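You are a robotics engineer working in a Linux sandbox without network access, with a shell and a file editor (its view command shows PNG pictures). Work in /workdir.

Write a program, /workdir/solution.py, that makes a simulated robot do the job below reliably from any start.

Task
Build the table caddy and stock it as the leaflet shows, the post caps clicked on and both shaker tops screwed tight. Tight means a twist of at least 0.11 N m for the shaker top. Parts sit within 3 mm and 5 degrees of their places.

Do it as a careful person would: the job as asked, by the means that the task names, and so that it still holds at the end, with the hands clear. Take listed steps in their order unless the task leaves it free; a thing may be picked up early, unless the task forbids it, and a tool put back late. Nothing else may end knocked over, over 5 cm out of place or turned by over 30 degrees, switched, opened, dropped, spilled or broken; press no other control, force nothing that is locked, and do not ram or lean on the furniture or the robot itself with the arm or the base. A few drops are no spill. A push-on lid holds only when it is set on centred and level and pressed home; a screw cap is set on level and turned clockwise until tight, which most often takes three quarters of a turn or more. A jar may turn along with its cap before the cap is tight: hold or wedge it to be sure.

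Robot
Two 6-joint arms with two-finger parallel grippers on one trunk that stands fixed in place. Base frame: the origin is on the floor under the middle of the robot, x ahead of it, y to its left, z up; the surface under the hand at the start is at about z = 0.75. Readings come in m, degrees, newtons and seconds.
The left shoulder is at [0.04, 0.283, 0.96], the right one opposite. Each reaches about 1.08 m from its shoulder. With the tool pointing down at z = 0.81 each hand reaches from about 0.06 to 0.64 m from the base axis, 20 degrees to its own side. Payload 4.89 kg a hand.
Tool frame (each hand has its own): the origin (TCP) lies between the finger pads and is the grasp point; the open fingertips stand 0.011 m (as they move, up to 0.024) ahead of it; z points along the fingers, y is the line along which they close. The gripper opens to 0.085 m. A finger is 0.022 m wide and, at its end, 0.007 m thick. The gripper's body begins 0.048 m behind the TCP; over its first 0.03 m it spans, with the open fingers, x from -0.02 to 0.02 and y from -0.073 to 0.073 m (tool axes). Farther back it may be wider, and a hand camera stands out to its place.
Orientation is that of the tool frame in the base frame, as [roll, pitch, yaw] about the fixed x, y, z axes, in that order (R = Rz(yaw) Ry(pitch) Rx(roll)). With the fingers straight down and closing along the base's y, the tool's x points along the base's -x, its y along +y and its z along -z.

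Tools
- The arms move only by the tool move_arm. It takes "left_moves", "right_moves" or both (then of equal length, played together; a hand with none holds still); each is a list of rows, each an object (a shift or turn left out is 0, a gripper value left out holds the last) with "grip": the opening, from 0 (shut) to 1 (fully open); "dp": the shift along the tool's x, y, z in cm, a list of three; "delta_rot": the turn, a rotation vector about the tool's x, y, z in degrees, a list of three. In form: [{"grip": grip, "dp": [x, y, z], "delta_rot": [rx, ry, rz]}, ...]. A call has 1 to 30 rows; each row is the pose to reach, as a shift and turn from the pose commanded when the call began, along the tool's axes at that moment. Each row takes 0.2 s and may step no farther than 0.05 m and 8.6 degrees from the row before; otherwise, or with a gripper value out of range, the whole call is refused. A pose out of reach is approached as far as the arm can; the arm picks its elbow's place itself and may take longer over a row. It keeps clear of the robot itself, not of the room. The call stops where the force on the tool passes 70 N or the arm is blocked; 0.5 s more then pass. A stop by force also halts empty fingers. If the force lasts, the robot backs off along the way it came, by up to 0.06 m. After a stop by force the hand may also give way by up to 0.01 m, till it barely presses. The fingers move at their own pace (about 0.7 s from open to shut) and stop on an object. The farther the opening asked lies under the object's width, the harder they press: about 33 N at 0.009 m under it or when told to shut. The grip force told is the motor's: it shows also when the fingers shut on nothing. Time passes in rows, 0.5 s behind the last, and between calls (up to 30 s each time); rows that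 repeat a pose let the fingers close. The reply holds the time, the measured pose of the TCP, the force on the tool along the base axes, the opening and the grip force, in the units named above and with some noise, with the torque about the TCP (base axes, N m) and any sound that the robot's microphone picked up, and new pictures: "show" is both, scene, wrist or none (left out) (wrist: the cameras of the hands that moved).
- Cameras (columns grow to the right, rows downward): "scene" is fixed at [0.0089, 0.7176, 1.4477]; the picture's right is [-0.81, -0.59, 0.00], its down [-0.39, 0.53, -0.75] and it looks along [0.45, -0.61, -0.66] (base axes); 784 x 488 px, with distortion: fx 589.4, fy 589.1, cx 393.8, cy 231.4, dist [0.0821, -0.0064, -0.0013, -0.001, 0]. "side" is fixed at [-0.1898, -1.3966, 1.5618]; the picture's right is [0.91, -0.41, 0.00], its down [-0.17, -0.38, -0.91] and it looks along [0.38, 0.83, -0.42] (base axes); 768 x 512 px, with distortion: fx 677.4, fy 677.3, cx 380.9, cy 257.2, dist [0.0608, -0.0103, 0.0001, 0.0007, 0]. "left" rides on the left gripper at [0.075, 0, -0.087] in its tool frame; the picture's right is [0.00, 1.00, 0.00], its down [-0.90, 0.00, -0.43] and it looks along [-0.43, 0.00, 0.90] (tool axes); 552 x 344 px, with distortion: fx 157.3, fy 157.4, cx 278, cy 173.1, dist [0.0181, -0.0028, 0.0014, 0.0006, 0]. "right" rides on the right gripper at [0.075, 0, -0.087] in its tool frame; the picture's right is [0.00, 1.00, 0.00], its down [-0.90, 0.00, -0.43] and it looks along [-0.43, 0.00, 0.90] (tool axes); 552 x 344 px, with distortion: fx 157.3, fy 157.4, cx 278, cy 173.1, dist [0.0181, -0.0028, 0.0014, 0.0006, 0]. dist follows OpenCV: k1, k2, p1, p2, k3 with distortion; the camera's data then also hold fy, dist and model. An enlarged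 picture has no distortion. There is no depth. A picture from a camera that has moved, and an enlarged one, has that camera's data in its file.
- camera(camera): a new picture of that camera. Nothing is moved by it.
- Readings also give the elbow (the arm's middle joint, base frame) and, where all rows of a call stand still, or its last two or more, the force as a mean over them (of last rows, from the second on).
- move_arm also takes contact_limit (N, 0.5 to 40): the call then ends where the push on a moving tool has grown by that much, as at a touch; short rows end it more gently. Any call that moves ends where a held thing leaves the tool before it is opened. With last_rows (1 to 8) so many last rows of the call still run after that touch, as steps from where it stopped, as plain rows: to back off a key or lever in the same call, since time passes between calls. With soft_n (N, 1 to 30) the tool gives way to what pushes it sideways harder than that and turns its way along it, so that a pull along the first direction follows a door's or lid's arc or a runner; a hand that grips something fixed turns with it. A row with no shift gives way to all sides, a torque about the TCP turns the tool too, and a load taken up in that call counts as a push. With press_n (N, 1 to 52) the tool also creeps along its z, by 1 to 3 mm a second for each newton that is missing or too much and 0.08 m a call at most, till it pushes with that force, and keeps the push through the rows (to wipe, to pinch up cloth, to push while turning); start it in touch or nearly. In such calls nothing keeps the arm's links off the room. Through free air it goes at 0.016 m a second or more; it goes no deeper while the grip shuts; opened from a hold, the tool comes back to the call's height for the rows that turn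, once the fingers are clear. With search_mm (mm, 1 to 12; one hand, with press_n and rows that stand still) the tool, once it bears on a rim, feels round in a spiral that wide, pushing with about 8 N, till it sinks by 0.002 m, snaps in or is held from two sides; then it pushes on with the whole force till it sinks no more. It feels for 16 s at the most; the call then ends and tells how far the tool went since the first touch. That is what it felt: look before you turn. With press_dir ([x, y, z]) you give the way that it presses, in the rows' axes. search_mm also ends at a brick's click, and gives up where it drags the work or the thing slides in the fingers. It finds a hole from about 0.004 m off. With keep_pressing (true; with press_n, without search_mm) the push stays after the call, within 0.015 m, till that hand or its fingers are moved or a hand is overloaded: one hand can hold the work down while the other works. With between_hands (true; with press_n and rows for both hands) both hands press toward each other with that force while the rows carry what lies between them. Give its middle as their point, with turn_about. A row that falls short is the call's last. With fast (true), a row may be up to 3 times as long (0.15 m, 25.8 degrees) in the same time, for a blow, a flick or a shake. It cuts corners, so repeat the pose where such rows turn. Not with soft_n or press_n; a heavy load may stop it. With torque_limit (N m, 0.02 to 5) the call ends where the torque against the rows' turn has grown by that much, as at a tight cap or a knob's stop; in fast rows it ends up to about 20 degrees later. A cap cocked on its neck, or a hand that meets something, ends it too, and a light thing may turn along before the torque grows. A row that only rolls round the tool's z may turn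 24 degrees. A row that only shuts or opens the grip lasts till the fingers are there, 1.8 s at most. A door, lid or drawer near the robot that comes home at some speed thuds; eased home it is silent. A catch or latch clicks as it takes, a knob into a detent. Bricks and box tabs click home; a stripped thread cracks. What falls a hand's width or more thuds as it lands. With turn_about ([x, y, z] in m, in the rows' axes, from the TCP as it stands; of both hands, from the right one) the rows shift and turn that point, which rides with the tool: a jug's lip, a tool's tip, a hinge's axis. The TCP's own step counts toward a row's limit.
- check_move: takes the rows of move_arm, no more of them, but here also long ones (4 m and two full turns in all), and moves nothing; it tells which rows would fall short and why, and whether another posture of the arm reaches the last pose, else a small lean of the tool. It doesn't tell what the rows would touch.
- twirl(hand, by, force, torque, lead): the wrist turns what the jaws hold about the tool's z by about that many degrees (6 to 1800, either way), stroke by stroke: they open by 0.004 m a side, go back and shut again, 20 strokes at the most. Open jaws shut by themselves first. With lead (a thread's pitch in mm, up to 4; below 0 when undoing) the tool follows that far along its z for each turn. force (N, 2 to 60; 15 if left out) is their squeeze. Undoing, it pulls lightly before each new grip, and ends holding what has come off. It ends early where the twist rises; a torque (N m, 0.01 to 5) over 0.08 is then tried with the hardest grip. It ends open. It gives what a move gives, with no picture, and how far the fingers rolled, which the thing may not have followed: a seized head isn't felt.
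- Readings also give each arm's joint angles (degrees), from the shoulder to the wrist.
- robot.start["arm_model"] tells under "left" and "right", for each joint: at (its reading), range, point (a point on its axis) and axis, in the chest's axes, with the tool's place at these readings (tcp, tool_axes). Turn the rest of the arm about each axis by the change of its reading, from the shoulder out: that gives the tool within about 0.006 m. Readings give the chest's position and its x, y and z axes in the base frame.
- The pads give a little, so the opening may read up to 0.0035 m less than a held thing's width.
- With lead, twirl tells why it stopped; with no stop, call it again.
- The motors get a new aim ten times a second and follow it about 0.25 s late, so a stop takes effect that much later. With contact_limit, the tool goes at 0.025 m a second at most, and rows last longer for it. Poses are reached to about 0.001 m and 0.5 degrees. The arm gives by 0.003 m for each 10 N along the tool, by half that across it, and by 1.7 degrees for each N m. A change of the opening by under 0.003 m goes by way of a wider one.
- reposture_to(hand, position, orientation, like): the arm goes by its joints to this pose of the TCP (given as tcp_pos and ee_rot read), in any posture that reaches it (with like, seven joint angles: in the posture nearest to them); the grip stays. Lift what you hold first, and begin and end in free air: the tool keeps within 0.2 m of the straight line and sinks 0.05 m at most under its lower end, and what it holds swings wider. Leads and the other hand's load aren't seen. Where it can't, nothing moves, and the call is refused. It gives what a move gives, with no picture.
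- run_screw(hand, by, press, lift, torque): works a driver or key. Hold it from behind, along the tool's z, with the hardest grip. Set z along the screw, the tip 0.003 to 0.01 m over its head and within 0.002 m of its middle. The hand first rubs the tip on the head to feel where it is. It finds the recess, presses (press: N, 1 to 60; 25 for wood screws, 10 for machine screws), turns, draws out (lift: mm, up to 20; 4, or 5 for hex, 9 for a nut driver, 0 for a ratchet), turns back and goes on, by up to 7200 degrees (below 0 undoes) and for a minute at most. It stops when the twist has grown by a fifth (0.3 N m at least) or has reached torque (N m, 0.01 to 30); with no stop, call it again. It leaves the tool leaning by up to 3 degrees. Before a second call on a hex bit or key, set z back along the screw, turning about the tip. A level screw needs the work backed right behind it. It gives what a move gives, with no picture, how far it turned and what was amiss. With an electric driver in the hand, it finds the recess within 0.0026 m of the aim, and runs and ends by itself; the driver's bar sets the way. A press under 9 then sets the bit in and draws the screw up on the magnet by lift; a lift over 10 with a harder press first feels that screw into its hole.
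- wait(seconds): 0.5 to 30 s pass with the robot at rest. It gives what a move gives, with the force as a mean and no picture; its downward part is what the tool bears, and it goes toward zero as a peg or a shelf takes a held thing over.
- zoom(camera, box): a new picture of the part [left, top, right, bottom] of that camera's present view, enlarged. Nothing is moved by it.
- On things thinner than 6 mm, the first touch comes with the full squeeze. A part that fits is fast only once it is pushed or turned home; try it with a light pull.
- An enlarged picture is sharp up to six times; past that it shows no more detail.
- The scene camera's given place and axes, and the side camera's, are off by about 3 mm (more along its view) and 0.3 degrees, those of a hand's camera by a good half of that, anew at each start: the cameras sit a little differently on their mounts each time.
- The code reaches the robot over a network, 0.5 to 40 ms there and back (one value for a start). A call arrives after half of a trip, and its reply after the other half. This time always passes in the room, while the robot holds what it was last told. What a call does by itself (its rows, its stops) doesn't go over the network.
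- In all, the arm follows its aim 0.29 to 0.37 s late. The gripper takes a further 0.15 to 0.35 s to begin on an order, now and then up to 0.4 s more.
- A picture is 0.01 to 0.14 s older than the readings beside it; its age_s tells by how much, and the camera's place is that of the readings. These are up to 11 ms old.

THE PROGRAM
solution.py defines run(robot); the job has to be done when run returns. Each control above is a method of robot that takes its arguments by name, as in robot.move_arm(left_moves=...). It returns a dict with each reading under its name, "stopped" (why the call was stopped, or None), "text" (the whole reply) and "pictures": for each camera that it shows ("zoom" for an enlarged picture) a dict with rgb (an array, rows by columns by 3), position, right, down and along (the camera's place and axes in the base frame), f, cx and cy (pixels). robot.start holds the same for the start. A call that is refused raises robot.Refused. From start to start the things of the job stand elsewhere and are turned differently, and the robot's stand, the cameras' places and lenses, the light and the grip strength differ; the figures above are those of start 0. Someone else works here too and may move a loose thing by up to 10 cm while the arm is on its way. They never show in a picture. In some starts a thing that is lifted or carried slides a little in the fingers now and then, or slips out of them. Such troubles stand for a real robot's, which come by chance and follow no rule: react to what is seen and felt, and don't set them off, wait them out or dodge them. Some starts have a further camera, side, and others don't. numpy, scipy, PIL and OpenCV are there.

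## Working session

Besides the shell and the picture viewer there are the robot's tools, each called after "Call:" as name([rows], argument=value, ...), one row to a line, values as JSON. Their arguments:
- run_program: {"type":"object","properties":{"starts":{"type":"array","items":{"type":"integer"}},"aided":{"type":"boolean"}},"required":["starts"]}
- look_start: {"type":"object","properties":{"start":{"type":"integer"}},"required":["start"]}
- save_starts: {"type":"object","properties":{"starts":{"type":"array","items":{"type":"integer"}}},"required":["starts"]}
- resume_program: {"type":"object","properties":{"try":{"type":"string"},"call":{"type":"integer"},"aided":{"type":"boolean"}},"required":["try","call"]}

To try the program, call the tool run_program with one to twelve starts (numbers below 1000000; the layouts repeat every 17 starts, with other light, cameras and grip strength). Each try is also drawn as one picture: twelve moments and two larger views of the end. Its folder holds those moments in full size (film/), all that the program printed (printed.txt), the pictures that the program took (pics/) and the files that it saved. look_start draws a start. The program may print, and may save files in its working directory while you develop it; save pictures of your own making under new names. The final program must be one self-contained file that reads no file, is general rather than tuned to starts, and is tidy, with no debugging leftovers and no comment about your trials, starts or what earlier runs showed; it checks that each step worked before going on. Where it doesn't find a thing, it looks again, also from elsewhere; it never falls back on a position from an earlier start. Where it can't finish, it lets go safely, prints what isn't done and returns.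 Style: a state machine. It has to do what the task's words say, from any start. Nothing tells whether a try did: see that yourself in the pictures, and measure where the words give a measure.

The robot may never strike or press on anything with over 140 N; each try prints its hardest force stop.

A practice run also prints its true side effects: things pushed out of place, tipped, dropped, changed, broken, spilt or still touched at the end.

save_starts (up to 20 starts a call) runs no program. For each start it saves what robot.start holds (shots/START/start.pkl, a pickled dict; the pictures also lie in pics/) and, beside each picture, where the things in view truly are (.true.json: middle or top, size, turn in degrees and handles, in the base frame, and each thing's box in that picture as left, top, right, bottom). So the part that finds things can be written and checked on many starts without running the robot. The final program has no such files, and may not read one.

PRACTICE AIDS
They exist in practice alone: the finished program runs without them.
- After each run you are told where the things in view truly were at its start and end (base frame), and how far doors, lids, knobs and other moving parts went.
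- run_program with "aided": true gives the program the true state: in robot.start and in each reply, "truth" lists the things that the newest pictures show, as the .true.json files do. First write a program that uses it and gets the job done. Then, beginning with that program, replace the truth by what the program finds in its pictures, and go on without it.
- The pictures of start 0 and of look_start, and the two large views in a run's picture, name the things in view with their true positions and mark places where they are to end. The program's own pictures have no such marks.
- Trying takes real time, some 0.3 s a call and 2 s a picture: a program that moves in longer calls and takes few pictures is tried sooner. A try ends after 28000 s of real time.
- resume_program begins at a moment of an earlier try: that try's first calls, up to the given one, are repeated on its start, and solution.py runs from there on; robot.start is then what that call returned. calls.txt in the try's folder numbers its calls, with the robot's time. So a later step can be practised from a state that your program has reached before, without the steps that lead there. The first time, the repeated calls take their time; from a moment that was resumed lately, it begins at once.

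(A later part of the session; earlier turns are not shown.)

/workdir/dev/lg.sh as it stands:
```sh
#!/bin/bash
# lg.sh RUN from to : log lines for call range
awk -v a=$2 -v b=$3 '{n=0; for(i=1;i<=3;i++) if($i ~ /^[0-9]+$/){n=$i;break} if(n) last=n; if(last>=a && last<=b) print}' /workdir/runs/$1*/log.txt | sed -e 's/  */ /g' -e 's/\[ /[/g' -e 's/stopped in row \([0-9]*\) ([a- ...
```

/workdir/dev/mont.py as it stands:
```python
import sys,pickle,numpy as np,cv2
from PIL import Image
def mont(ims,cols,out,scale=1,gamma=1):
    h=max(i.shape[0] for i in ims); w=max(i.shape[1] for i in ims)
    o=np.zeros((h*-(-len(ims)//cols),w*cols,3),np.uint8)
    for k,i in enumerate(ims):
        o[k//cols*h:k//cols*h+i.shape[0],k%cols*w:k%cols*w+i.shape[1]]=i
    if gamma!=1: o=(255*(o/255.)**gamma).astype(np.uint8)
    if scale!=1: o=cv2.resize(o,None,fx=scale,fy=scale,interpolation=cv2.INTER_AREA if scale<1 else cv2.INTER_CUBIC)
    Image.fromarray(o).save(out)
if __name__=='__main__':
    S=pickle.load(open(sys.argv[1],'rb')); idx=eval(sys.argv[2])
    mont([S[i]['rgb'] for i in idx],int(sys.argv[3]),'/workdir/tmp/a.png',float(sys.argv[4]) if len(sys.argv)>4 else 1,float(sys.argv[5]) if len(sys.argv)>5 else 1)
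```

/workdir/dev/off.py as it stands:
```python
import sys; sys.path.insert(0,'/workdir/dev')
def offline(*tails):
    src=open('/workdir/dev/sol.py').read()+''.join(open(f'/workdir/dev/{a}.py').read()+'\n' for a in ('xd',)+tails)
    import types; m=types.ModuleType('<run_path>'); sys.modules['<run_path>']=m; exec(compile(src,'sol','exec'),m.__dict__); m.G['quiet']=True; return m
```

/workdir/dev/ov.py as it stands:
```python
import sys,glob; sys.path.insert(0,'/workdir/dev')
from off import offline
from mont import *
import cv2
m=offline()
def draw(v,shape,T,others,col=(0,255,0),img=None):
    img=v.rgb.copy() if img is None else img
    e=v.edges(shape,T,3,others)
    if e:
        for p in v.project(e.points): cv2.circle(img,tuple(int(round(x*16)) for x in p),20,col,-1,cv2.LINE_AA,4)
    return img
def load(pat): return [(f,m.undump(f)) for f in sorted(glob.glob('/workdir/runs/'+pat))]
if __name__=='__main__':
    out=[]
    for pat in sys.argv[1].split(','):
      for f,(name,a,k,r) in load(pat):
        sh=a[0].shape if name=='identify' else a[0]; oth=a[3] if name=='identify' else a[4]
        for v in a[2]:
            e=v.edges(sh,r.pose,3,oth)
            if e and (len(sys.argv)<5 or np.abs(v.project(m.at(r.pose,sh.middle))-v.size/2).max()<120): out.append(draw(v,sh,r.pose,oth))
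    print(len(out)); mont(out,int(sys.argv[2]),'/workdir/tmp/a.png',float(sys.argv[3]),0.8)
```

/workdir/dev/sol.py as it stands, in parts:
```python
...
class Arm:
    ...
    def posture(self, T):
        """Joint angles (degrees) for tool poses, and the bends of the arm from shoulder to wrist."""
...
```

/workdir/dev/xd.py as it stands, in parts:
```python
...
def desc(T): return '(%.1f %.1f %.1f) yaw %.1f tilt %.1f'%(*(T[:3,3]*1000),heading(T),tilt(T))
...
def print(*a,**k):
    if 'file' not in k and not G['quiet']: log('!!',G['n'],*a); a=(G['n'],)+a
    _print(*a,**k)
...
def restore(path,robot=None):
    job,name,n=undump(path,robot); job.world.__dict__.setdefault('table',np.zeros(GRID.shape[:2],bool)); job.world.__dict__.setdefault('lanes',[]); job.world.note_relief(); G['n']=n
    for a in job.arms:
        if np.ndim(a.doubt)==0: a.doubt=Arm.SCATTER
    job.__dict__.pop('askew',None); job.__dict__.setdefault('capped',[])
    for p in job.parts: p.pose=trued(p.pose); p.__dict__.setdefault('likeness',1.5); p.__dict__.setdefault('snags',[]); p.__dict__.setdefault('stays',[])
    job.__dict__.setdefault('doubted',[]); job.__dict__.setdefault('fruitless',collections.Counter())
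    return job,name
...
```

```bash
cd /workdir && ls -la runs/055_start176/ ; cat runs/055_start176/printed.txt; grep -v "^    " runs/055_start176/log.txt | cut -c1-200 | tail -50; dmesg 2>/dev/null | tail -5; free -m; df -h /workdir /tmp | cat; cat /sys/fs/cgroup/memory.events 2>/dev/null; cat /sys/fs/cgroup/memory.max /sys/fs/cgroup/memory.peak 2>/dev/null
```

```text
total 1580
drwxr-xr-x   6 agent agent    4096 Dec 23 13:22 .
drwxr-xr-x 145 agent agent    4096 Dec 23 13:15 ..
-rw-r--r--   1 agent agent    3588 Jan  1  1970 calls.txt
drwxr-xr-x   2 agent agent    4096 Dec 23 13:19 ck
drwxr-xr-x   2 agent agent    4096 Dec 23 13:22 film
-rw-r--r--   1 agent agent 1425047 Jan  1  1970 film.png
-rw-r--r--   1 agent agent   14473 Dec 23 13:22 log.txt
drwxr-xr-x   2 agent agent   12288 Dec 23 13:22 pics
-rw-r--r--   1 agent agent       0 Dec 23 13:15 printed.txt
drwxr-xr-x   2 agent agent    4096 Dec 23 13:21 rec
-rw-r--r--   1 agent agent  135449 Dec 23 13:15 solution.py
== 0 survey 0s real 1 cpu 1 
 > detect base 0.80(487 138 t0)
 > 81 calibrate BASE sup 0.55 n 6883 d=(0.7 -1.8 3.4) r=(-0.0 -0.0 0.1) (485.9 136.7 749.8) yaw -40.9 tilt 0.0 
 > detect rack 0.71(498 398 t0)
 > detect mat 0.85(469 -160 t0)
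 > detect sugar carton 1.11(500 -126 t1) 0.55(688 -5 t49)
 > detect napkin wad 1.03(575 -95 t1) 0.60(654 -241 t6) 0.60(243 213 t37) 0.52(682 -281 t14) 0.43(736 -216 t29) 0.39(252 539 t25)
 > detect chilli pot 0.95(503 -230 t1) 0.63(470 -377 t2) 0.59(575 -231 t2) 0.32(501 -326 t40)
 > detect salt pot 0.96(470 -377 t3)
 > detect toothpick pot 0.74(575 -232 t3) 0.31(654 -206 t100)
 > detect pepper pot 
 > detect shaker top 1.18(370 -343 t179) 0.91(323 -197 t171) 0.52(596 -389 t84) 0.51(734 428 t68) 0.37(782 385 t92)
 > detect post cap 1.10(401 -65 t1) 1.07(359 -55 t4) 1.06(602 -329 t2) 1.03(315 -139 t3)
== 81 count 91s real 266 cpu 44 
 > 85 study SALT sup 0.81 n 319 d=(-3.0 0.4 -0.1) r=(-0.1 2.7 -4.6) (470.6 -375.9 750.5) yaw -113.1 tilt 0.1 col 0.90
 > 89 study CAP sup 0.82 n 128 d=(0.6 -0.3 -0.5) r=(-0.7 -1.8 -10.4) (602.0 -328.9 749.8) yaw 0.4 tilt 0.0 col 0.91
 > 93 study PICKS sup 0.48 n 249 d=(0.6 -3.6 -2.2) r=(-2.7 -0.9 1.1) (574.8 -229.9 758.2) yaw 179.8 tilt 0.2 col 0.35
 > 97 study CHILLI sup 0.51 n 299 d=(0.4 -0.2 -1.8) r=(-0.3 -0.7 -0.2) (502.7 -229.9 758.1) yaw -90.1 tilt 0.2 col 0.79
 > 101 study TOP sup 0.74 n 257 d=(-1.0 -0.6 17.4) r=(160.0 81.8 1.7) (368.9 -342.8 749.1) yaw -40.4 tilt 0.0 col 0.90
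 > 106 study TOP sup 0.73 n 234 d=(-0.5 -0.7 15.8) r=(171.1 -51.0 -6.1) (323.6 -196.9 752.7) yaw 49.5 tilt 13.5 col 0.89
 > 110 study CAP sup 0.76 n 125 d=(0.3 -0.2 -1.0) r=(-2.1 -2.8 -21.4) (314.8 -139.3 749.6) yaw 40.8 tilt 0.0 col 0.95
 > 114 study CARTON sup 0.66 n 220 d=(-0.0 -1.6 -0.6) r=(0.2 2.1 179.7) (500.9 -125.6 757.6) yaw -67.0 tilt 0.1 col 0.98
 > 118 study WAD sup 0.62 n 255 d=(0.2 -0.3 -0.0) r=(1.0 -0.8 -179.6) (574.9 -95.5 757.8) yaw -89.9 tilt 0.2 col 0.98
 > 122 study CAP sup 0.81 n 126 d=(0.4 -0.5 0.1) r=(0.3 -1.2 -142.3) (401.1 -65.2 757.6) yaw -90.9 tilt 0.0 col 0.89
 > 126 study CAP sup 0.82 n 126 d=(0.2 -0.1 -1.7) r=(-3.7 -1.1 6.3) (359.0 -54.9 757.3) yaw 76.3 tilt 0.0 col 0.92
 > detect pepper pot 0.18(508 -348 t8)
 > 164 study PEPPER sup 0.17 n 258 d=(-14.4 -4.6 -5.8) r=(-0.3 8.1 -55.4) (496.8 -344.5 749.7) yaw -110.6 tilt 0.1 col 0.72
               total        used        free      shared  buff/cache   available
Mem:            3987         412        3526          13         320        3574
Swap:              0           0           0
Filesystem      Size  Used Avail Use% Mounted on
/dev/vda        252G  7.8G   74G  10% /
/dev/vda        252G  7.8G   74G  10% /
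```

```bash
cd /workdir && grep -l "hardest press" runs/05*/log.txt; bash dev/lg.sh 055_start169 500 624 260 | grep -v "^ [0-9]* [0-9.]* [lr] .* True .*w=[0-9.]* *$" | sed 's/hardest press of base, trunk or arm so far/HP/' | cut -c1-250
```

```text
runs/055_start169/log.txt
== 502 carry 735s real 975 cpu 102 post cap
== 504 fit 740s real 983 cpu 102 post cap
 > 505 still_there BASE sup 0.58 n 435 d=(0.3 -0.5 0.1) r=(0.1 0.1 -0.1) (467.3 134.6 749.8) yaw -87.8 tilt 0.1 
 > 506 refit_load CAP sup 0.68 n 55 d=(-0.2 -0.3 0.9) r=(-0.1 0.2 -0.0) (408.3 247.5 860.2) yaw -42.7 tilt 0.1 
!! sound 512 heard: snap
 512 749.3 r 11 contact=25 True [408.3 246.8 851.4] err [-0.7 0. 9.3] [0.1 -0.2 0.2] F=[-4.6 -3.5 19.7] M=[-0.09 0.09 0.03] w=23.7 heard: snap
== 515 choose 754s real 1002 cpu 102 post cap
== 515 take 754s real 1002 cpu 102 post cap
 > seize post cap right cost 2.8 open 38 tool (574.5 8.0 780.2) yaw 121.7 tilt 180.0 grasp (0.0 0.0 30.7) yaw 180.0 tilt 180.0
 > 517 still_there CAP sup 0.90 n 63 d=(0.1 0.2 0.0) r=(-0.0 -0.0 -0.1) (574.2 8.0 749.5) yaw 121.6 tilt 0.0 
== 520 carry 767s real 1015 cpu 103 post cap
== 521 fit 770s real 1020 cpu 103 post cap
 > 522 still_there BASE sup 0.63 n 557 d=(0.2 -0.7 0.3) r=(-0.2 -0.0 0.1) (467.2 134.7 749.9) yaw -87.6 tilt 0.2 
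 > 523 refit_load CAP sup 0.72 n 53 d=(-0.0 -0.0 0.9) r=(-0.2 0.5 -0.0) (516.7 251.1 861.2) yaw -72.6 tilt 0.6 
!! sound 529 heard: snap
 529 779.6 r 11 contact=25 True [517.4 250.8 854. ] err [-0.3 0. 11. ] [0.1 0. -0. ] F=[-5.2 -3.5 20.8] M=[-0.16 0.22 -0.04] w=23.8 heard: snap
== 532 choose 784s real 1040 cpu 104 post cap
== 532 take 784s real 1040 cpu 104 post cap
 > seize post cap right cost 2.8 open 38 tool (385.2 -30.3 788.7) yaw 73.9 tilt 180.0 grasp (0.0 0.0 30.7) yaw 180.0 tilt 180.0
 > 534 still_there CAP sup 0.88 n 63 d=(0.2 -0.2 -0.0) r=(-0.0 -0.0 0.0) (385.1 -30.0 758.0) yaw 163.9 tilt 0.0 
== 537 carry 796s real 1055 cpu 104 post cap
== 538 fit 799s real 1060 cpu 105 post cap
 > 539 still_there BASE sup 0.69 n 465 d=(-0.3 0.2 0.1) r=(0.2 -0.1 -0.1) (468.1 135.2 749.8) yaw -87.8 tilt 0.2 
 > 540 refit_load CAP sup 0.84 n 45 d=(0.3 -0.1 0.2) r=(0.0 -0.1 0.0) (419.3 19.1 858.3) yaw -102.5 tilt 0.1 
!! sound 546 heard: snap
 546 807.9 r 11 contact=25 False [418.2 18.7 854.2] err [0.1 -0.3 10.9] [0.2 0.3 -0.2] F=[-0.8 -1.4 1. ] M=[0.09 0.06 -0.03] w=23.3 heard: snap | STOP9 touch
== 549 choose 813s real 1083 cpu 105 post cap
== 549 take 813s real 1083 cpu 105 post cap
== 549 take 813s real 1090 cpu 111 napkin wad
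 > 553 study WAD sup 0.72 n 255 d=(0.1 -0.5 0.8) r=(-0.2 -0.1 0.0) (479.5 -108.0 758.1) yaw -90.2 tilt 0.1 col 0.98
 > seize napkin wad right cost 1.3 open 52 tool (479.7 -108.0 861.0) yaw 89.8 tilt 179.9 grasp (0.0 0.0 102.9) yaw 180.0 tilt 180.0
 > 555 still_there WAD sup 0.75 n 40 d=(-0.0 0.3 0.1) r=(0.0 0.0 0.2) (479.8 -108.0 758.2) yaw -90.0 tilt 0.1 
== 558 carry 838s real 1122 cpu 116 napkin wad
 > 559 refit_load WAD sup 0.67 n 96 d=(0.2 0.2 -0.5) r=(-0.0 -0.1 0.1) (479.3 -107.0 835.4) yaw -90.3 tilt 0.1 
 561 847.1 r 24 contact=3 False [336. -92.3 861.1] err [0.2 -0. 2.1] [0. 0.1 0.1] F=[0.1 0.3 0.3] M=[0.05 0.04 0.02] w=38.1 STOP24 touch
== 563 choose 850s real 1143 cpu 116 napkin wad
== 563 take 850s real 1143 cpu 116 post cap
 > seize post cap right cost 3.9 open 38 tool (457.7 -20.7 776.8) yaw 98.8 tilt 135.0 grasp (-17.4 0.0 -12.0) yaw 0.0 tilt 45.0
 > 565 still_there CAP sup 0.88 n 75 d=(-0.0 -0.3 -0.0) r=(-0.0 0.0 0.2) (454.9 -3.7 764.9) yaw 143.6 tilt 180.0 
== 568 carry 870s real 1175 cpu 123 post cap
 > 569 refit_load CAP sup 0.78 n 41 d=(0.7 0.2 1.2) r=(0.0 6.1 -0.0) (455.0 -2.5 876.6) yaw 98.9 tilt 173.9 
 572 888.5 r 21 contact=3 False [588.4 -83.3 778.2] err [0.2 0.1 2.6] [0.2 0. 0. ] F=[0.3 0.4 0.8] M=[0.01 -0.01 0.01] w=22.5 STOP21 touch
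== 574 choose 894s real 1222 cpu 129 post cap
== 574 take 894s real 1222 cpu 129 post cap
 > 578 study CAP sup 0.64 n 154 d=(0.9 0.5 -0.4) r=(0.8 1.1 -89.8) (574.6 -76.1 761.2) yaw 58.8 tilt 90.1 col 0.84
 > seize post cap right cost 1.3 open 38 tool (569.9 -73.2 781.4) yaw -31.2 tilt 179.9 grasp (20.2 0.0 5.4) yaw 28.9 tilt 90.0
 > 580 still_there CAP sup 0.79 n 88 d=(0.0 -0.0 -0.1) r=(-0.0 0.4 0.0) (574.6 -76.1 761.3) yaw 58.4 tilt 90.1 
== 583 carry 913s real 1246 cpu 135 post cap
 > 584 refit_load CAP sup 0.70 n 66 d=(1.1 -0.2 -0.5) r=(-0.3 0.5 0.0) (575.0 -76.1 804.6) yaw -7.9 tilt 89.8 
 586 924.7 r 7 contact=3 False [581.1 -68. 780.8] err [-0. -0.1 2.7] [0.1 -0.2 -0.3] F=[-0.4 -0.3 1.1] M=[-0.03 0.01 0. ] w=23.5 STOP7 touch
== 588 choose 928s real 1271 cpu 141 post cap
== 588 take 928s real 1271 cpu 141 post cap
 > 592 study CAP sup 0.58 n 149 d=(-1.0 0.7 0.3) r=(-0.1 0.1 0.1) (587.0 -67.6 761.2) yaw 178.6 tilt 90.1 col 0.91
 > seize post cap right cost 2.4 open 38 tool (565.4 -67.0 777.3) yaw -1.7 tilt 134.9 grasp (-16.2 0.0 21.6) yaw 180.0 tilt 135.0
 > 594 still_there CAP sup 0.54 n 60 d=(-0.0 0.2 0.3) r=(0.0 -0.0 -0.0) (586.7 -67.4 761.2) yaw 178.7 tilt 90.1 
 595 943.0 r 18 contact=4 False [548.7 -65.7 798. ] err [-16.7 1.3 20.7] [0.1 -0.2 0.3] F=[0.6 0.5 -0.3] M=[-0.01 -0.01 0.01] w=38.0 the right forearm leant on something, up to 77 N | HP: 75 N | stops so far: 1 | stopped
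!! 595 Trouble: the hand met something on its way to the post cap.
== 595 recover 943s real 1289 cpu 147 post cap
 596 944.1 l 1 w16 True [377.6 549.2 1100.7] err [-1.5 -0.4 0.5] [-0. -0.1 0.1] F=[-0.2 -0.2 -0.5] M=[0.01 0.01 0.03] w=15.8 HP: 75 N | stops so far: 1
 597 945.2 l 2 True [377.6 549.1 1100.7] err [-1.5 -0.5 0.5] [-0. -0.1 0.1] F=[-0.7 -0.1 -0.8] M=[0. -0.01 0.02] w=15.8 HP: 75 N | stops so far: 1
 598 946.3 r 1 w44 True [548.4 -65.6 798.5] err [-0.3 0.1 0.5] [-0. -0.1 0. ] F=[-1.2 0.2 -0.7] M=[-0.01 -0.02 -0.02] w=44.5 HP: 75 N | stops so far: 1
 599 948.2 r 6 True [548.7 -65.6 852.6] err [0. 0.1 0.6] [-0. -0.1 0. ] F=[-0.1 -0.2 -0.1] M=[0.01 -0.01 0.02] w=44.5 HP: 75 N | stops so far: 1
== 599 take 948s real 1293 cpu 147 post cap
 600 950.0 r 5 True [496.5 -68.1 916.9] err [-0.3 0.7 0. ] [-0.2 -0. 0. ] F=[-0.6 -0.7 1.1] M=[0.01 0.04 -0.01] w=44.5 HP: 75 N | stops so far: 1
 602 952.0 r 6 True [509.7 -162.9 920.7] err [0. 0.5 0.9] [0.2 -0.1 0.1] F=[0.5 0.5 -0.7] M=[-0.01 -0.02 -0.06] w=44.5 HP: 75 N | stops so far: 1
 > 603 study CAP sup 0.68 n 150 d=(-0.8 0.3 -0.1) r=(-0.4 -0.5 12.6) (587.1 -67.3 760.4) yaw 90.9 tilt 90.6 col 0.96
 > seize post cap right cost 1.4 open 38 tool (581.5 -68.0 780.5) yaw -2.0 tilt 177.5 grasp (-20.2 0.0 5.4) yaw 0.0 tilt 90.0
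 604 967.8 r 6 w38 True [579.7 -70.5 851. ] err [-0.9 0.4 0.6] [0.1 0. -0.1] F=[0.1 0.3 1. ] M=[0.03 0.03 0.04] w=38.3 HP: 75 N | stops so far: 1
 > 605 still_there CAP sup 0.71 n 86 d=(0.0 -0.1 0.4) r=(0.2 -0.0 -0.0) (586.8 -67.4 760.5) yaw 91.0 tilt 90.6 
 606 972.1 r 18 contact=4 True [581.5 -68.5 780.4] err [0. -0.5 -0.1] [0.1 0. -0.1] F=[0.2 -0.5 -0.6] M=[-0.04 0. 0.04] w=38.3 HP: 75 N | stops so far: 1
 607 973.6 r 1 w0 True [581.5 -68.5 780.3] err [0. -0.4 -0.2] [0.1 0. -0.1] F=[-0.9 0.5 -0.4] M=[-0.01 -0.01 -0.02] w=23.1 HP: 75 N | stops so far: 1
 608 975.3 r 5 True [580.7 -68.3 816.9] err [-0.8 -0.2 0.4] [0.1 0. -0.1] F=[-0.7 1.1 0.1] M=[0.02 -0.01 -0.02] w=23.1 HP: 75 N | stops so far: 1
== 608 carry 975s real 1328 cpu 161 post cap
 > 609 refit_load CAP sup 0.76 n 62 d=(-1.4 -0.0 -0.2) r=(-0.1 -0.7 -0.0) (586.5 -67.7 798.4) yaw 89.9 tilt 89.9 
 610 989.3 r 12 True [605.6 -108.8 804.3] err [0.4 -0. -0.2] [-0. -0. 0.4] F=[0.2 0.3 -0.2] M=[-0.02 0. 0.02] w=23.1 HP: 75 N | stops so far: 1
 611 991.6 r 7 contact=3 False [605.4 -109.6 780.5] err [0.2 -0.8 2.5] [-0.1 0. -0.1] F=[0.4 0.3 -0.4] M=[0.03 0. 0.04] w=23.1 HP: 75 N | stops so far: 1 | STOP7 touch
 612 992.6 r 1 w28 True [605.4 -109.6 780.5] err [0. 0. 0.] [0. 0. 0.] F=[-0.7 0.1 0.8] M=[0.03 -0.01 0.03] w=28.5 HP: 75 N | stops so far: 1
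 613 994.6 r 6 True [605.4 -108.2 834. ] err [0.5 1. -0.5] [-0. 0. -0.] F=[0.1 0.8 0.1] M=[0.02 0.03 0. ] w=28.5 HP: 75 N | stops so far: 1
== 613 choose 995s real 1362 cpu 172 post cap
== 613 take 995s real 1362 cpu 172 post cap
 614 996.3 r 5 True [587.2 -96.8 940.8] err [-0.2 0.4 -0.5] [0. -0.1 0.1] F=[0.6 0.4 -0.8] M=[0. -0.03 0.01] w=28.5 HP: 75 N | stops so far: 1
 616 998.1 r 5 True [589.2 11.7 919.9] err [-0.9 1.2 -0.7] [-0.2 0.1 -0.1] F=[-0.8 0.2 -0.6] M=[-0.02 0.01 0. ] w=28.5 HP: 75 N | stops so far: 1
 > 617 study CAP sup 0.63 n 150 d=(0.9 0.2 0.3) r=(-0.3 0.1 -0.1) (610.0 -112.7 761.1) yaw -31.2 tilt 90.1 col 0.81
 > seize post cap right cost 2.3 open 38 tool (591.6 -101.3 777.2) yaw -31.8 tilt 134.9 grasp (16.2 0.0 21.6) yaw 0.0 tilt 135.0
 618 1004.6 r 9 w38 True [549.8 -74.5 826.2] err [0.3 0.7 -0.4] [-0. -0.1 0.2] F=[0.2 0. -0.5] M=[-0.01 0.03 0.03] w=38.7 HP: 75 N | stops so far: 1
 > 619 still_there CAP sup 0.62 n 61 d=(-0.0 -0.0 0.1) r=(0.0 0.0 -0.0) (609.9 -112.6 761.1) yaw -31.2 tilt 90.1 
 620 1010.1 r 18 contact=4 False [593.8 -97.1 796.9] err [2.2 4.2 19.7] [0.2 -0.5 0.4] F=[0.4 -0.1 -1.2] M=[-0.01 -0.01 -0.02] w=38.7 the right forearm leant on something, up to 72 N | HP: 75 N | stops so far: 2 | stoppe
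!! 620 Trouble: the hand met something on its way to the post cap.
== 620 recover 1010s real 1378 cpu 176 post cap
 621 1011.2 l 1 w22 True [377.7 549. 1100.8] err [-1.4 -0.6 0.6] [-0. -0.1 0.1] F=[0.4 0.6 0.1] M=[-0.04 0.02 0.01] w=21.8 HP: 75 N | stops so far: 2
 622 1012.3 l 2 True [377.7 549. 1100.8] err [-1.4 -0.6 0.6] [-0. -0.1 0.1] F=[0.2 -0.3 0.1] M=[0. 0. -0.01] w=21.8 HP: 75 N | stops so far: 2
 623 1013.6 r 1 w45 True [593.7 -97.4 796.9] err [-0.1 -0.3 0. ] [0. 0. 0.] F=[-0.2 0.7 -0.3] M=[0. 0.01 0. ] w=44.6 HP: 75 N | stops so far: 2
 624 1015.5 r 6 True [593.5 -97.7 850.1] err [-0.3 -0.6 -0.8] [0. -0. -0.] F=[0.4 0.3 0.2] M=[-0.01 0.02 -0.01] w=44.6 HP: 75 N | stops so far: 2
== 624 take 1016s real 1382 cpu 176 post cap
```

```bash
cd /workdir && grep -h "leant" runs/*/log.txt | cut -c1-400 | head; sed -n 1,68p dev/src/60_world.py; sed -n 125,176p dev/src/60_world.py; ls runs/055_start169/ck | sed -n '40,80p' | tr '\n' ' '; ls runs/055_start169/pics | grep -E "^(59|61|62)" | tr '\n' ' '; ls runs/055_start169/film
```

```text
    20 20.1 l 4   False [ 529.9  663.  1154.1] err [ -0.1 -52.    1.1] [ 0.1  0.1 -0.3] F=[ 0.2  1.  -0.4] M=[-0.03  0.01  0.  ] w=85.3 the left forearm leant on something, up to 78 N | hardest press of base, trunk or arm so far: 42 N | stops so far: 1 | stopped in row 3 (lef
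    21 20.9 l 1 w85  True [ 529.7  663.  1154. ] err [-0.2  0.  -0.1] [0.  0.1 0. ] F=[ 0.   0.5 -0.2] M=[ 0.01  0.01 -0.01] w=85.3 the left forearm leant on something, up to 19 N | hardest press of base, trunk or arm so far: 42 N | stops so far: 1
    22 22.0 l 2   True [ 529.7  663.  1154. ] err [-0.2  0.  -0.1] [0.  0.1 0. ] F=[ 0.9 -1.2  0. ] M=[ 0.03 -0.01 -0.01] w=85.3 the left forearm leant on something, up to 19 N | hardest press of base, trunk or arm so far: 42 N | stops so far: 1
    23 22.9 r 1 w85  True [ 381.7 -549.2 1098.8] err [ 1.6  0.7 -0.9] [0.3 0.  0.1] F=[ 0.  -0.8 -0.5] M=[ 0.   -0.03 -0.03] w=85.2 the left forearm leant on something, up to 19 N | hardest press of base, trunk or arm so far: 42 N | stops so far: 1
    24 23.9 r 2   True [ 381.7 -549.2 1098.7] err [ 1.6  0.7 -1. ] [0.3 0.  0.1] F=[ 0.5  0.6 -1.4] M=[ 0.    0.04 -0.01] w=85.2 the left forearm leant on something, up to 19 N | hardest press of base, trunk or arm so far: 42 N | stops so far: 1
    25 24.9 l 2   True [ 529.7  663.  1154. ] err [-0.2  0.  -0.1] [0.  0.1 0. ] F=[0.1 0.4 0. ] M=[0.01 0.02 0.  ] w=85.3 the left forearm leant on something, up to 19 N | hardest press of base, trunk or arm so far: 42 N | stops so far: 1
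    26 26.1 r 2   True [ 381.2 -549.  1118.7] err [ 1.1  0.9 -1.3] [0.3 0.  0.1] F=[ 0.7  1.  -0.6] M=[-0.01 -0.02  0.02] w=85.2 the left forearm leant on something, up to 19 N | hardest press of base, trunk or arm so far: 42 N | stops so far: 1
    27 29.9 l 16   True [ 532.3   74.6 1153. ] err [ 2.3 -0.4  0. ] [-0.   0.4  0.2] F=[ 0.8  0.  -0.9] M=[0.02 0.02 0.  ] w=85.3 the left forearm leant on something, up to 19 N | hardest press of base, trunk or arm so far: 42 N | stops so far: 1
    43 40.9 l 4   False [ 530.8  662.6 1153.6] err [  0.8 -52.4   0.6] [ 0.  -0.1  0.1] F=[ 0.2  1.  -0.7] M=[-0.1  -0.04 -0.01] w=85.3 the left forearm leant on something, up to 87 N | hardest press of base, trunk or arm so far: 47 N | stops so far: 2 | stopped in row 3 (lef
    44 41.7 l 1 w85  True [ 530.4  662.6 1153.3] err [-0.4  0.  -0.3] [0. 0. 0.] F=[-0.6  0.1  0.3] M=[-0.01  0.02  0.  ] w=85.3 the left forearm leant on something, up to 20 N | hardest press of base, trunk or arm so far: 47 N | stops so far: 2


# ------------------------------------------------------- the model of the table

class Part:
    """A thing on the table: where it is believed to be, whether that is sure, how it is held, and on which seat it sits.

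    Its likeness is above 1 if the last close look showed it beyond doubt.  Its snags are the tool poses that could not be reached,
    its stays the places where it has been put down."""

    def __init__(self, kind, T, sure=False):
        self.kind, self.pose, self.sure, self.likeness = kind, T, sure, 0.0
        self.grasp, self.seat, self.failures, self.snags, self.stays = None, None, 0, [], []

    @property
    def loose(self):
        return self.seat is None and self.kind not in (*FLAT, LEAFLET)

    @property
    def held(self):
        return inv(self.grasp.tool)

    @property
    def middle(self):
        return at(self.pose, self.kind.shape.middle)

    @property
    def hull(self):
        return apply(self.pose, self.kind.shape.hull)

    @property
    def slant(self):
        """Degrees from standing or lying level."""
        return abs((tilt(self.pose) + 45) % 90 - 45)

    def gap(self, other, limit):
        return self.kind.shape.gap(other.kind.shape, (inv(self.pose) @ other.pose)[None], limit)[0]

    def clashes(self, other):
        """Whether the two claim the same room.  A top may sit over the neck of a pot."""
        on_neck = self.kind is TOP and other.kind in (SALT, PEPPER) and self.middle[2] > other.middle[2] + 0.03
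        return not on_neck and self.gap(other, MM) < -5 * MM


def footprint(points, margin):
    """The cells of GRID that lie under the points' convex hull, grown by a margin (or shrunk, if that is negative)."""
    mask = np.zeros(GRID.shape[:2], np.uint8)
    cv2.fillConvexPoly(mask, cv2.convexHull(np.column_stack(cells(points)[::-1]).astype(np.int32)), 1)
    outside, inside = (cv2.distanceTransform(image, cv2.DIST_L2, 5) * CELL for image in (1 - mask, mask))
    return outside - inside <= margin


def clearance(heights, layers, limit=28):
    """For each layer of cells over GRID, their distance from a relief, up to a limit (in cells)."""
    flat = np.array([cv2.distanceTransform(np.uint8(heights <= k * CELL), cv2.DIST_L2, 5).clip(0, limit) ** 2 for k in range(layers)])
    for k in reversed(range(layers)):
        below = flat[max(k - limit, 0):k + 1]
        flat[k] = (np.sqrt(np.min(below + np.arange(len(below), dtype=np.float32)[::-1, None, None] ** 2, 0)) - 0.5) * CELL
    return flat


class World:
    """The parts, the clutter around them and the two arms; it tells how much room a move has.

    Lanes are sets of points that parts are being moved away from."""

    LAYERS = 84


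    def room_at(self, points):
        """The distance of points from the table, the walls and the clutter."""
        above = points[..., 2] - TABLE
        layer = np.clip(np.round(above / CELL).astype(int), 0, self.LAYERS - 1)
        clutter = self.room[(layer, *cells(points))] + np.maximum(above - self.LAYERS * CELL, 0)
        return np.min([above, clutter, *(wall - points[..., k] for k, wall in enumerate(self.corner()))], 0)

    def gap(self, body, poses, ignore=(), limit=0.03):
        """For each tool pose, the least gap between the body and the things on the table, up to a limit."""
        gaps = np.full(len(poses), limit)
        for shape, offset in body:
            placed = poses @ offset
            gaps = np.minimum(gaps, self.room_at(apply(placed, np.vstack([shape.probes[::5], shape.hull]))).min(-1))
            for obstacle, T in self.shapes(*ignore):
                gaps = np.minimum(gaps, obstacle.gap(shape, inv(T) @ placed, limit))
        return gaps

    def elbow_room(self, arm, body, poses, other_pose=None, limit=0.04):
        """For each tool pose, the least gap to the other arm, and from this arm's limbs to the clutter."""
        other = self.other(arm)
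        there = other.aim if other_pose is None else other_pose
        mine, theirs = arm.limbs(poses), other.limbs(there)
        gaps = np.minimum(norm(mine[:, :, None] - theirs).min((1, 2)) - 2 * LIMB, self.room_at(mine).min(1) - LIMB)
        for shape, offset in body:
            gaps = np.minimum(gaps, shape.nearest(apply(inv(poses @ offset), theirs), LIMB + limit) - LIMB)
        for obstacle, T in other.body():
            gaps = np.minimum(gaps, obstacle.nearest((mine - (there @ T)[:3, 3]) @ (there @ T)[:3, :3], LIMB + limit) - LIMB)
            for shape, offset in body:
                gaps = np.minimum(gaps, obstacle.gap(shape, inv(there @ T) @ poses @ offset, limit))
        return gaps

    def route(self, arm, goal, width=None, squeeze=False):
        """Legs that take the arm to the goal: up, across clear of everything, and down.  None if there is no way.

        With squeeze, a way will do that passes the other arm with less room than usual."""
        start, body, loads = arm.aim, arm.body(max(arm.width, width or 0)), [a.load for a in self.arms]
        ends = np.minimum(self.gap(body, np.stack([start, goal]), loads), self.elbow_room(arm, body, np.stack([start, goal])))
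        if ends[1] < 3 * MM:
            return None
        for (margin, pardon), detour in itertools.product([(0.028, 0), (0.012, 0)] + [(0.012, 0.012)] * squeeze, (False, True)):
            for height in [0, *np.arange(0.88, 1.2, 0.04)]:
                up, over = (moved(T, Z * max(height - T[2, 3], 0)) for T in (start, goal))
                vias = [pose(arm.rest[:3, :3], [*arm.rest[:2, 3], max(up[2, 3], over[2, 3])])] * detour
                across = [arm.arc(A, B) for A, B in itertools.pairwise([up, *vias, over])]
                legs = [(arm.arc(start, up), min(ends[0], margin) - 2 * MM), (np.concatenate(across), margin),
                        (arm.arc(over, goal), min(ends[1], margin) - 2 * MM)]
                if (all(arm.slack(leg).min() > min(0, arm.slack(start)) - 0.01 for leg, _ in legs)
                        and all(self.gap(body, leg, loads).min() > least for leg, least in legs)
                        and all(self.elbow_room(arm, body, leg).min() > least - pardon for leg, least in legs)):
                    return [legs[0][0]] * int(up[2, 3] > start[2, 3]) + across + [legs[2][0]] * int(over[2, 3] > goal[2, 3])
        return None
0491_carry_710.1.pkl 0496_choose_721.6.pkl 0496_take_721.6.pkl 0502_carry_734.6.pkl 0504_fit_740.2.pkl 0515_choose_753.8.pkl 0515_take_753.8.pkl 0520_carry_766.7.pkl 0521_fit_770.5.pkl 0532_choose_784.0.pkl 0532_take_784.0.pkl 0537_carry_796.5.pkl 0538_fit_799.3.pkl 0549_choose_812.8.pkl 0549_take_812.8.pkl 0558_carry_838.0.pkl 0563_choose_850.5.pkl 0563_take_850.5.pkl 0568_carry_869.5.pkl 0574_choose_894.5.pkl 0574_take_894.5.pkl 0583_carry_913.1.pkl 0588_choose_928.1.pkl 0588_take_928.1.pkl 0595_recover_943.0.pkl 0599_take_948.2.pkl 0608_carry_975.3.pkl 0613_choose_994.6.pkl 0613_take_994.6.pkl 0620_recover_1010.1.pkl 0624_take_1015.5.pkl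 0633_carry_1039.7.pkl 0638_choose_1059.2.pkl 0638_take_1059.2.pkl 0647_carry_1088.7.pkl 0652_choose_1110.8.pkl 0652_take_1110.8.pkl 0661_carry_1130.5.pkl 0662_recover_1130.5.pkl 0666_stop_1135.0.pkl 598_zoom.json 598_zoom.png 612_zoom.json 612_zoom.png 617_zoom.json 617_zoom.png 624_zoom.json 624_zoom.png 626_zoom.json 626_zoom.png 628_zoom.json 628_zoom.png 00_0s.png
01_42s.png
02_73s.png
03_142s.png
04_204s.png
05_291s.png
06_364s.png
07_503s.png
08_700s.png
09_911s.png
10_1019s.png
11_1149s.png
```

```bash
cd /workdir && cat > tmp/t26.py <<'E'
import sys,glob; sys.path.insert(0,'dev')
import ov; m=ov.m
globals().update({k:v for k,v in m.__dict__.items() if not k.startswith('__') and k!='print'})
np.set_printoptions(precision=1,suppress=True,linewidth=200)
for ck in ('0595_recover','0620_recover','0661_carry'):
    job,_=restore(glob.glob(f'runs/055_start169/ck/{ck}*')[0])
    arm=job.right; R=job.link.readings
    j,chain=arm.posture(arm.tcp)
    print(ck,desc(arm.tcp),j,R['right_joint angles'],R['right_elbow']); print((chain*1e3)); print(R['text'][-700:])
    print([(q.kind.name,(q.middle*1e3).round().tolist()) for q in job.parts if q.seat is None])
E
python3 tmp/t26.py; grep -l "leant" runs/*/log.txt
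```

```text
0595_recover (548.7 -65.7 798.0) yaw -1.5 tilt 134.7 [  32.2   40.8  123.7  204.7  113.  -154.9] [32.3, 40.8, 0.0, 123.7, 204.7, 113.1, -154.9] [0.2921, -0.2687, 1.2851]
[[ -11.4 -306.5  960. ]
 [ 223.7 -158.4 1281.6]
 [ 295.1 -271.8 1281.6]
 [ 383.4 -216.2  903.7]
 [ 312.  -102.8  903.7]
 [ 376.7  -62.   968.2]]
487, -0.0657, 0.798]
right_ee_rot: [-179.8, -45.3, -1.5]
right_contact_force: [0.6, 0.5, -0.3]
right_moment: [-0.01, -0.01, 0.01]
right_gripper_width: 0.038
right_grasp_force: 0.0
right_joint angles: [32.3, 40.8, 0.0, 123.7, 204.7, 113.1, -154.9]
right_elbow: [0.2921, -0.2687, 1.2851]
right joints allow a turn about the tool's z of: [330.0, -20.0]
the right forearm leant on something, up to 77 N
chest position: [0.0002, 0.0001, 0.96]
chest axes: [[1.0, 0.0, -0.0002], [0.0, 1.0, 0.0], [0.0002, 0.0, 1.0]]
hardest press of base, trunk or arm so far: 75 N
stops so far: 1
stopped in row 14 (right hand): the arm was blocked (forearm on something outside); the commanded pose is now the measured one
[('base', [468.0, 135.0, 790.0]), ('leaflet', [783.0, 144.0, 840.0]), ('rack', [443.0, 406.0, 760.0]), ('mat', [407.0, -160.0, 752.0]), ('sugar carton', [313.0, 166.0, 784.0]), ('chilli pot', [513.0, -197.0, 797.0]), ('shaker top', [377.0, -377.0, 758.0]), ('shaker top', [328.0, -260.0, 765.0]), ('post cap', [580.0, -67.0, 761.0]), ('toothpick pot', [567.0, -303.0, 795.0]), ('napkin wad', [336.0, -92.0, 809.0]), ('salt pot', [399.0, -160.0, 798.0]), ('pepper pot', [342.0, 36.0, 789.0])]
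0620_recover (593.8 -97.1 796.9) yaw -31.8 tilt 134.6 [  33.1   41.7  112.   177.6  129.8 -124.1] [33.1, 41.7, 0.0, 112.0, 177.6, 129.8, -124.1] [0.2921, -0.2611, 1.2796]
[[ -13.2 -307.6  960. ]
 [ 223.6 -153.4 1277.5]
 [ 296.7 -265.7 1277.5]
 [ 442.5 -170.7  926.2]
 [ 369.4  -58.4  926.2]
 [ 446.    -8.5  966.8]]
 0.7969]
right_ee_rot: [-179.4, -45.4, -31.8]
right_contact_force: [0.4, -0.1, -1.2]
right_moment: [-0.01, -0.01, -0.02]
right_gripper_width: 0.0387
right_grasp_force: 0.0
right_joint angles: [33.1, 41.7, 0.0, 112.0, 177.6, 129.8, -124.1]
right_elbow: [0.2921, -0.2611, 1.2796]
right joints allow a turn about the tool's z of: [300.0, -50.0]
the right forearm leant on something, up to 72 N
chest position: [-0.0001, 0.0001, 0.96]
chest axes: [[1.0, 0.0, 0.0001], [0.0, 1.0, -0.0001], [-0.0001, 0.0001, 1.0]]
hardest press of base, trunk or arm so far: 75 N
stops so far: 2
stopped in row 18 (right hand): the arm was blocked (forearm on something outside); the commanded pose is now the measured one
[('base', [468.0, 135.0, 790.0]), ('leaflet', [783.0, 144.0, 840.0]), ('rack', [443.0, 406.0, 760.0]), ('mat', [407.0, -160.0, 752.0]), ('sugar carton', [313.0, 166.0, 784.0]), ('chilli pot', [513.0, -197.0, 797.0]), ('shaker top', [377.0, -377.0, 758.0]), ('shaker top', [328.0, -260.0, 765.0]), ('post cap', [604.0, -109.0, 761.0]), ('toothpick pot', [567.0, -303.0, 795.0]), ('napkin wad', [336.0, -92.0, 809.0]), ('salt pot', [399.0, -160.0, 798.0]), ('pepper pot', [342.0, 36.0, 789.0])]
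0661_carry (479.6 -114.9 897.3) yaw -91.1 tilt 134.7 [ 36.4  29.1  93.5  91.3 124.6 -42.7] [36.4, 29.1, 0.0, 93.5, 91.4, 124.6, -42.7] [0.2216, -0.2908, 1.3328]
[[ -19.5 -312.   960. ]
 [ 147.1 -189.3 1331.2]
 [ 226.6 -297.2 1331.2]
 [ 492.3 -101.5 1119.6]
 [ 412.8    6.4 1119.6]
 [ 481.6   57.1 1067.5]]
0.05, -0.01]
left_gripper_width: 0.0218
left_grasp_force: 0.0
left_joint angles: [-45.1, -24.6, 0.0, 115.1, 90.6, 90.0, -44.9]
left_elbow: [-0.0597, 0.2915, 1.3517]
right_tcp_pos: [0.4796, -0.1149, 0.8973]
right_ee_rot: [-179.7, -45.3, -91.1]
right_contact_force: [-0.3, -0.7, -0.7]
right_moment: [0.02, 0.0, -0.01]
right_gripper_width: 0.0232
right_grasp_force: 31.6
right_joint angles: [36.4, 29.1, 0.0, 93.5, 91.4, 124.6, -42.7]
right_elbow: [0.2216, -0.2908, 1.3328]
right joints allow a turn about the tool's z of: [210.0, -130.0]
chest position: [0.0, 0.0001, 0.96]
chest axes: [[1.0, 0.0, 0.0], [0.0, 1.0, 0.0], [0.0, 0.0, 1.0]]
hardest press of base, trunk or arm so far: 75 N
stops so far: 2
[('base', [468.0, 135.0, 790.0]), ('leaflet', [783.0, 144.0, 840.0]), ('rack', [443.0, 406.0, 760.0]), ('mat', [407.0, -160.0, 752.0]), ('sugar carton', [313.0, 166.0, 784.0]), ('chilli pot', [513.0, -197.0, 797.0]), ('shaker top', [377.0, -377.0, 758.0]), ('shaker top', [328.0, -260.0, 765.0]), ('post cap', [479.0, -127.0, 884.0]), ('toothpick pot', [567.0, -303.0, 795.0]), ('napkin wad', [336.0, -92.0, 809.0]), ('salt pot', [399.0, -160.0, 798.0]), ('pepper pot', [342.0, 36.0, 789.0])]
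runs/043_start35/log.txt
runs/043_start41/log.txt
runs/055_start169/log.txt
```

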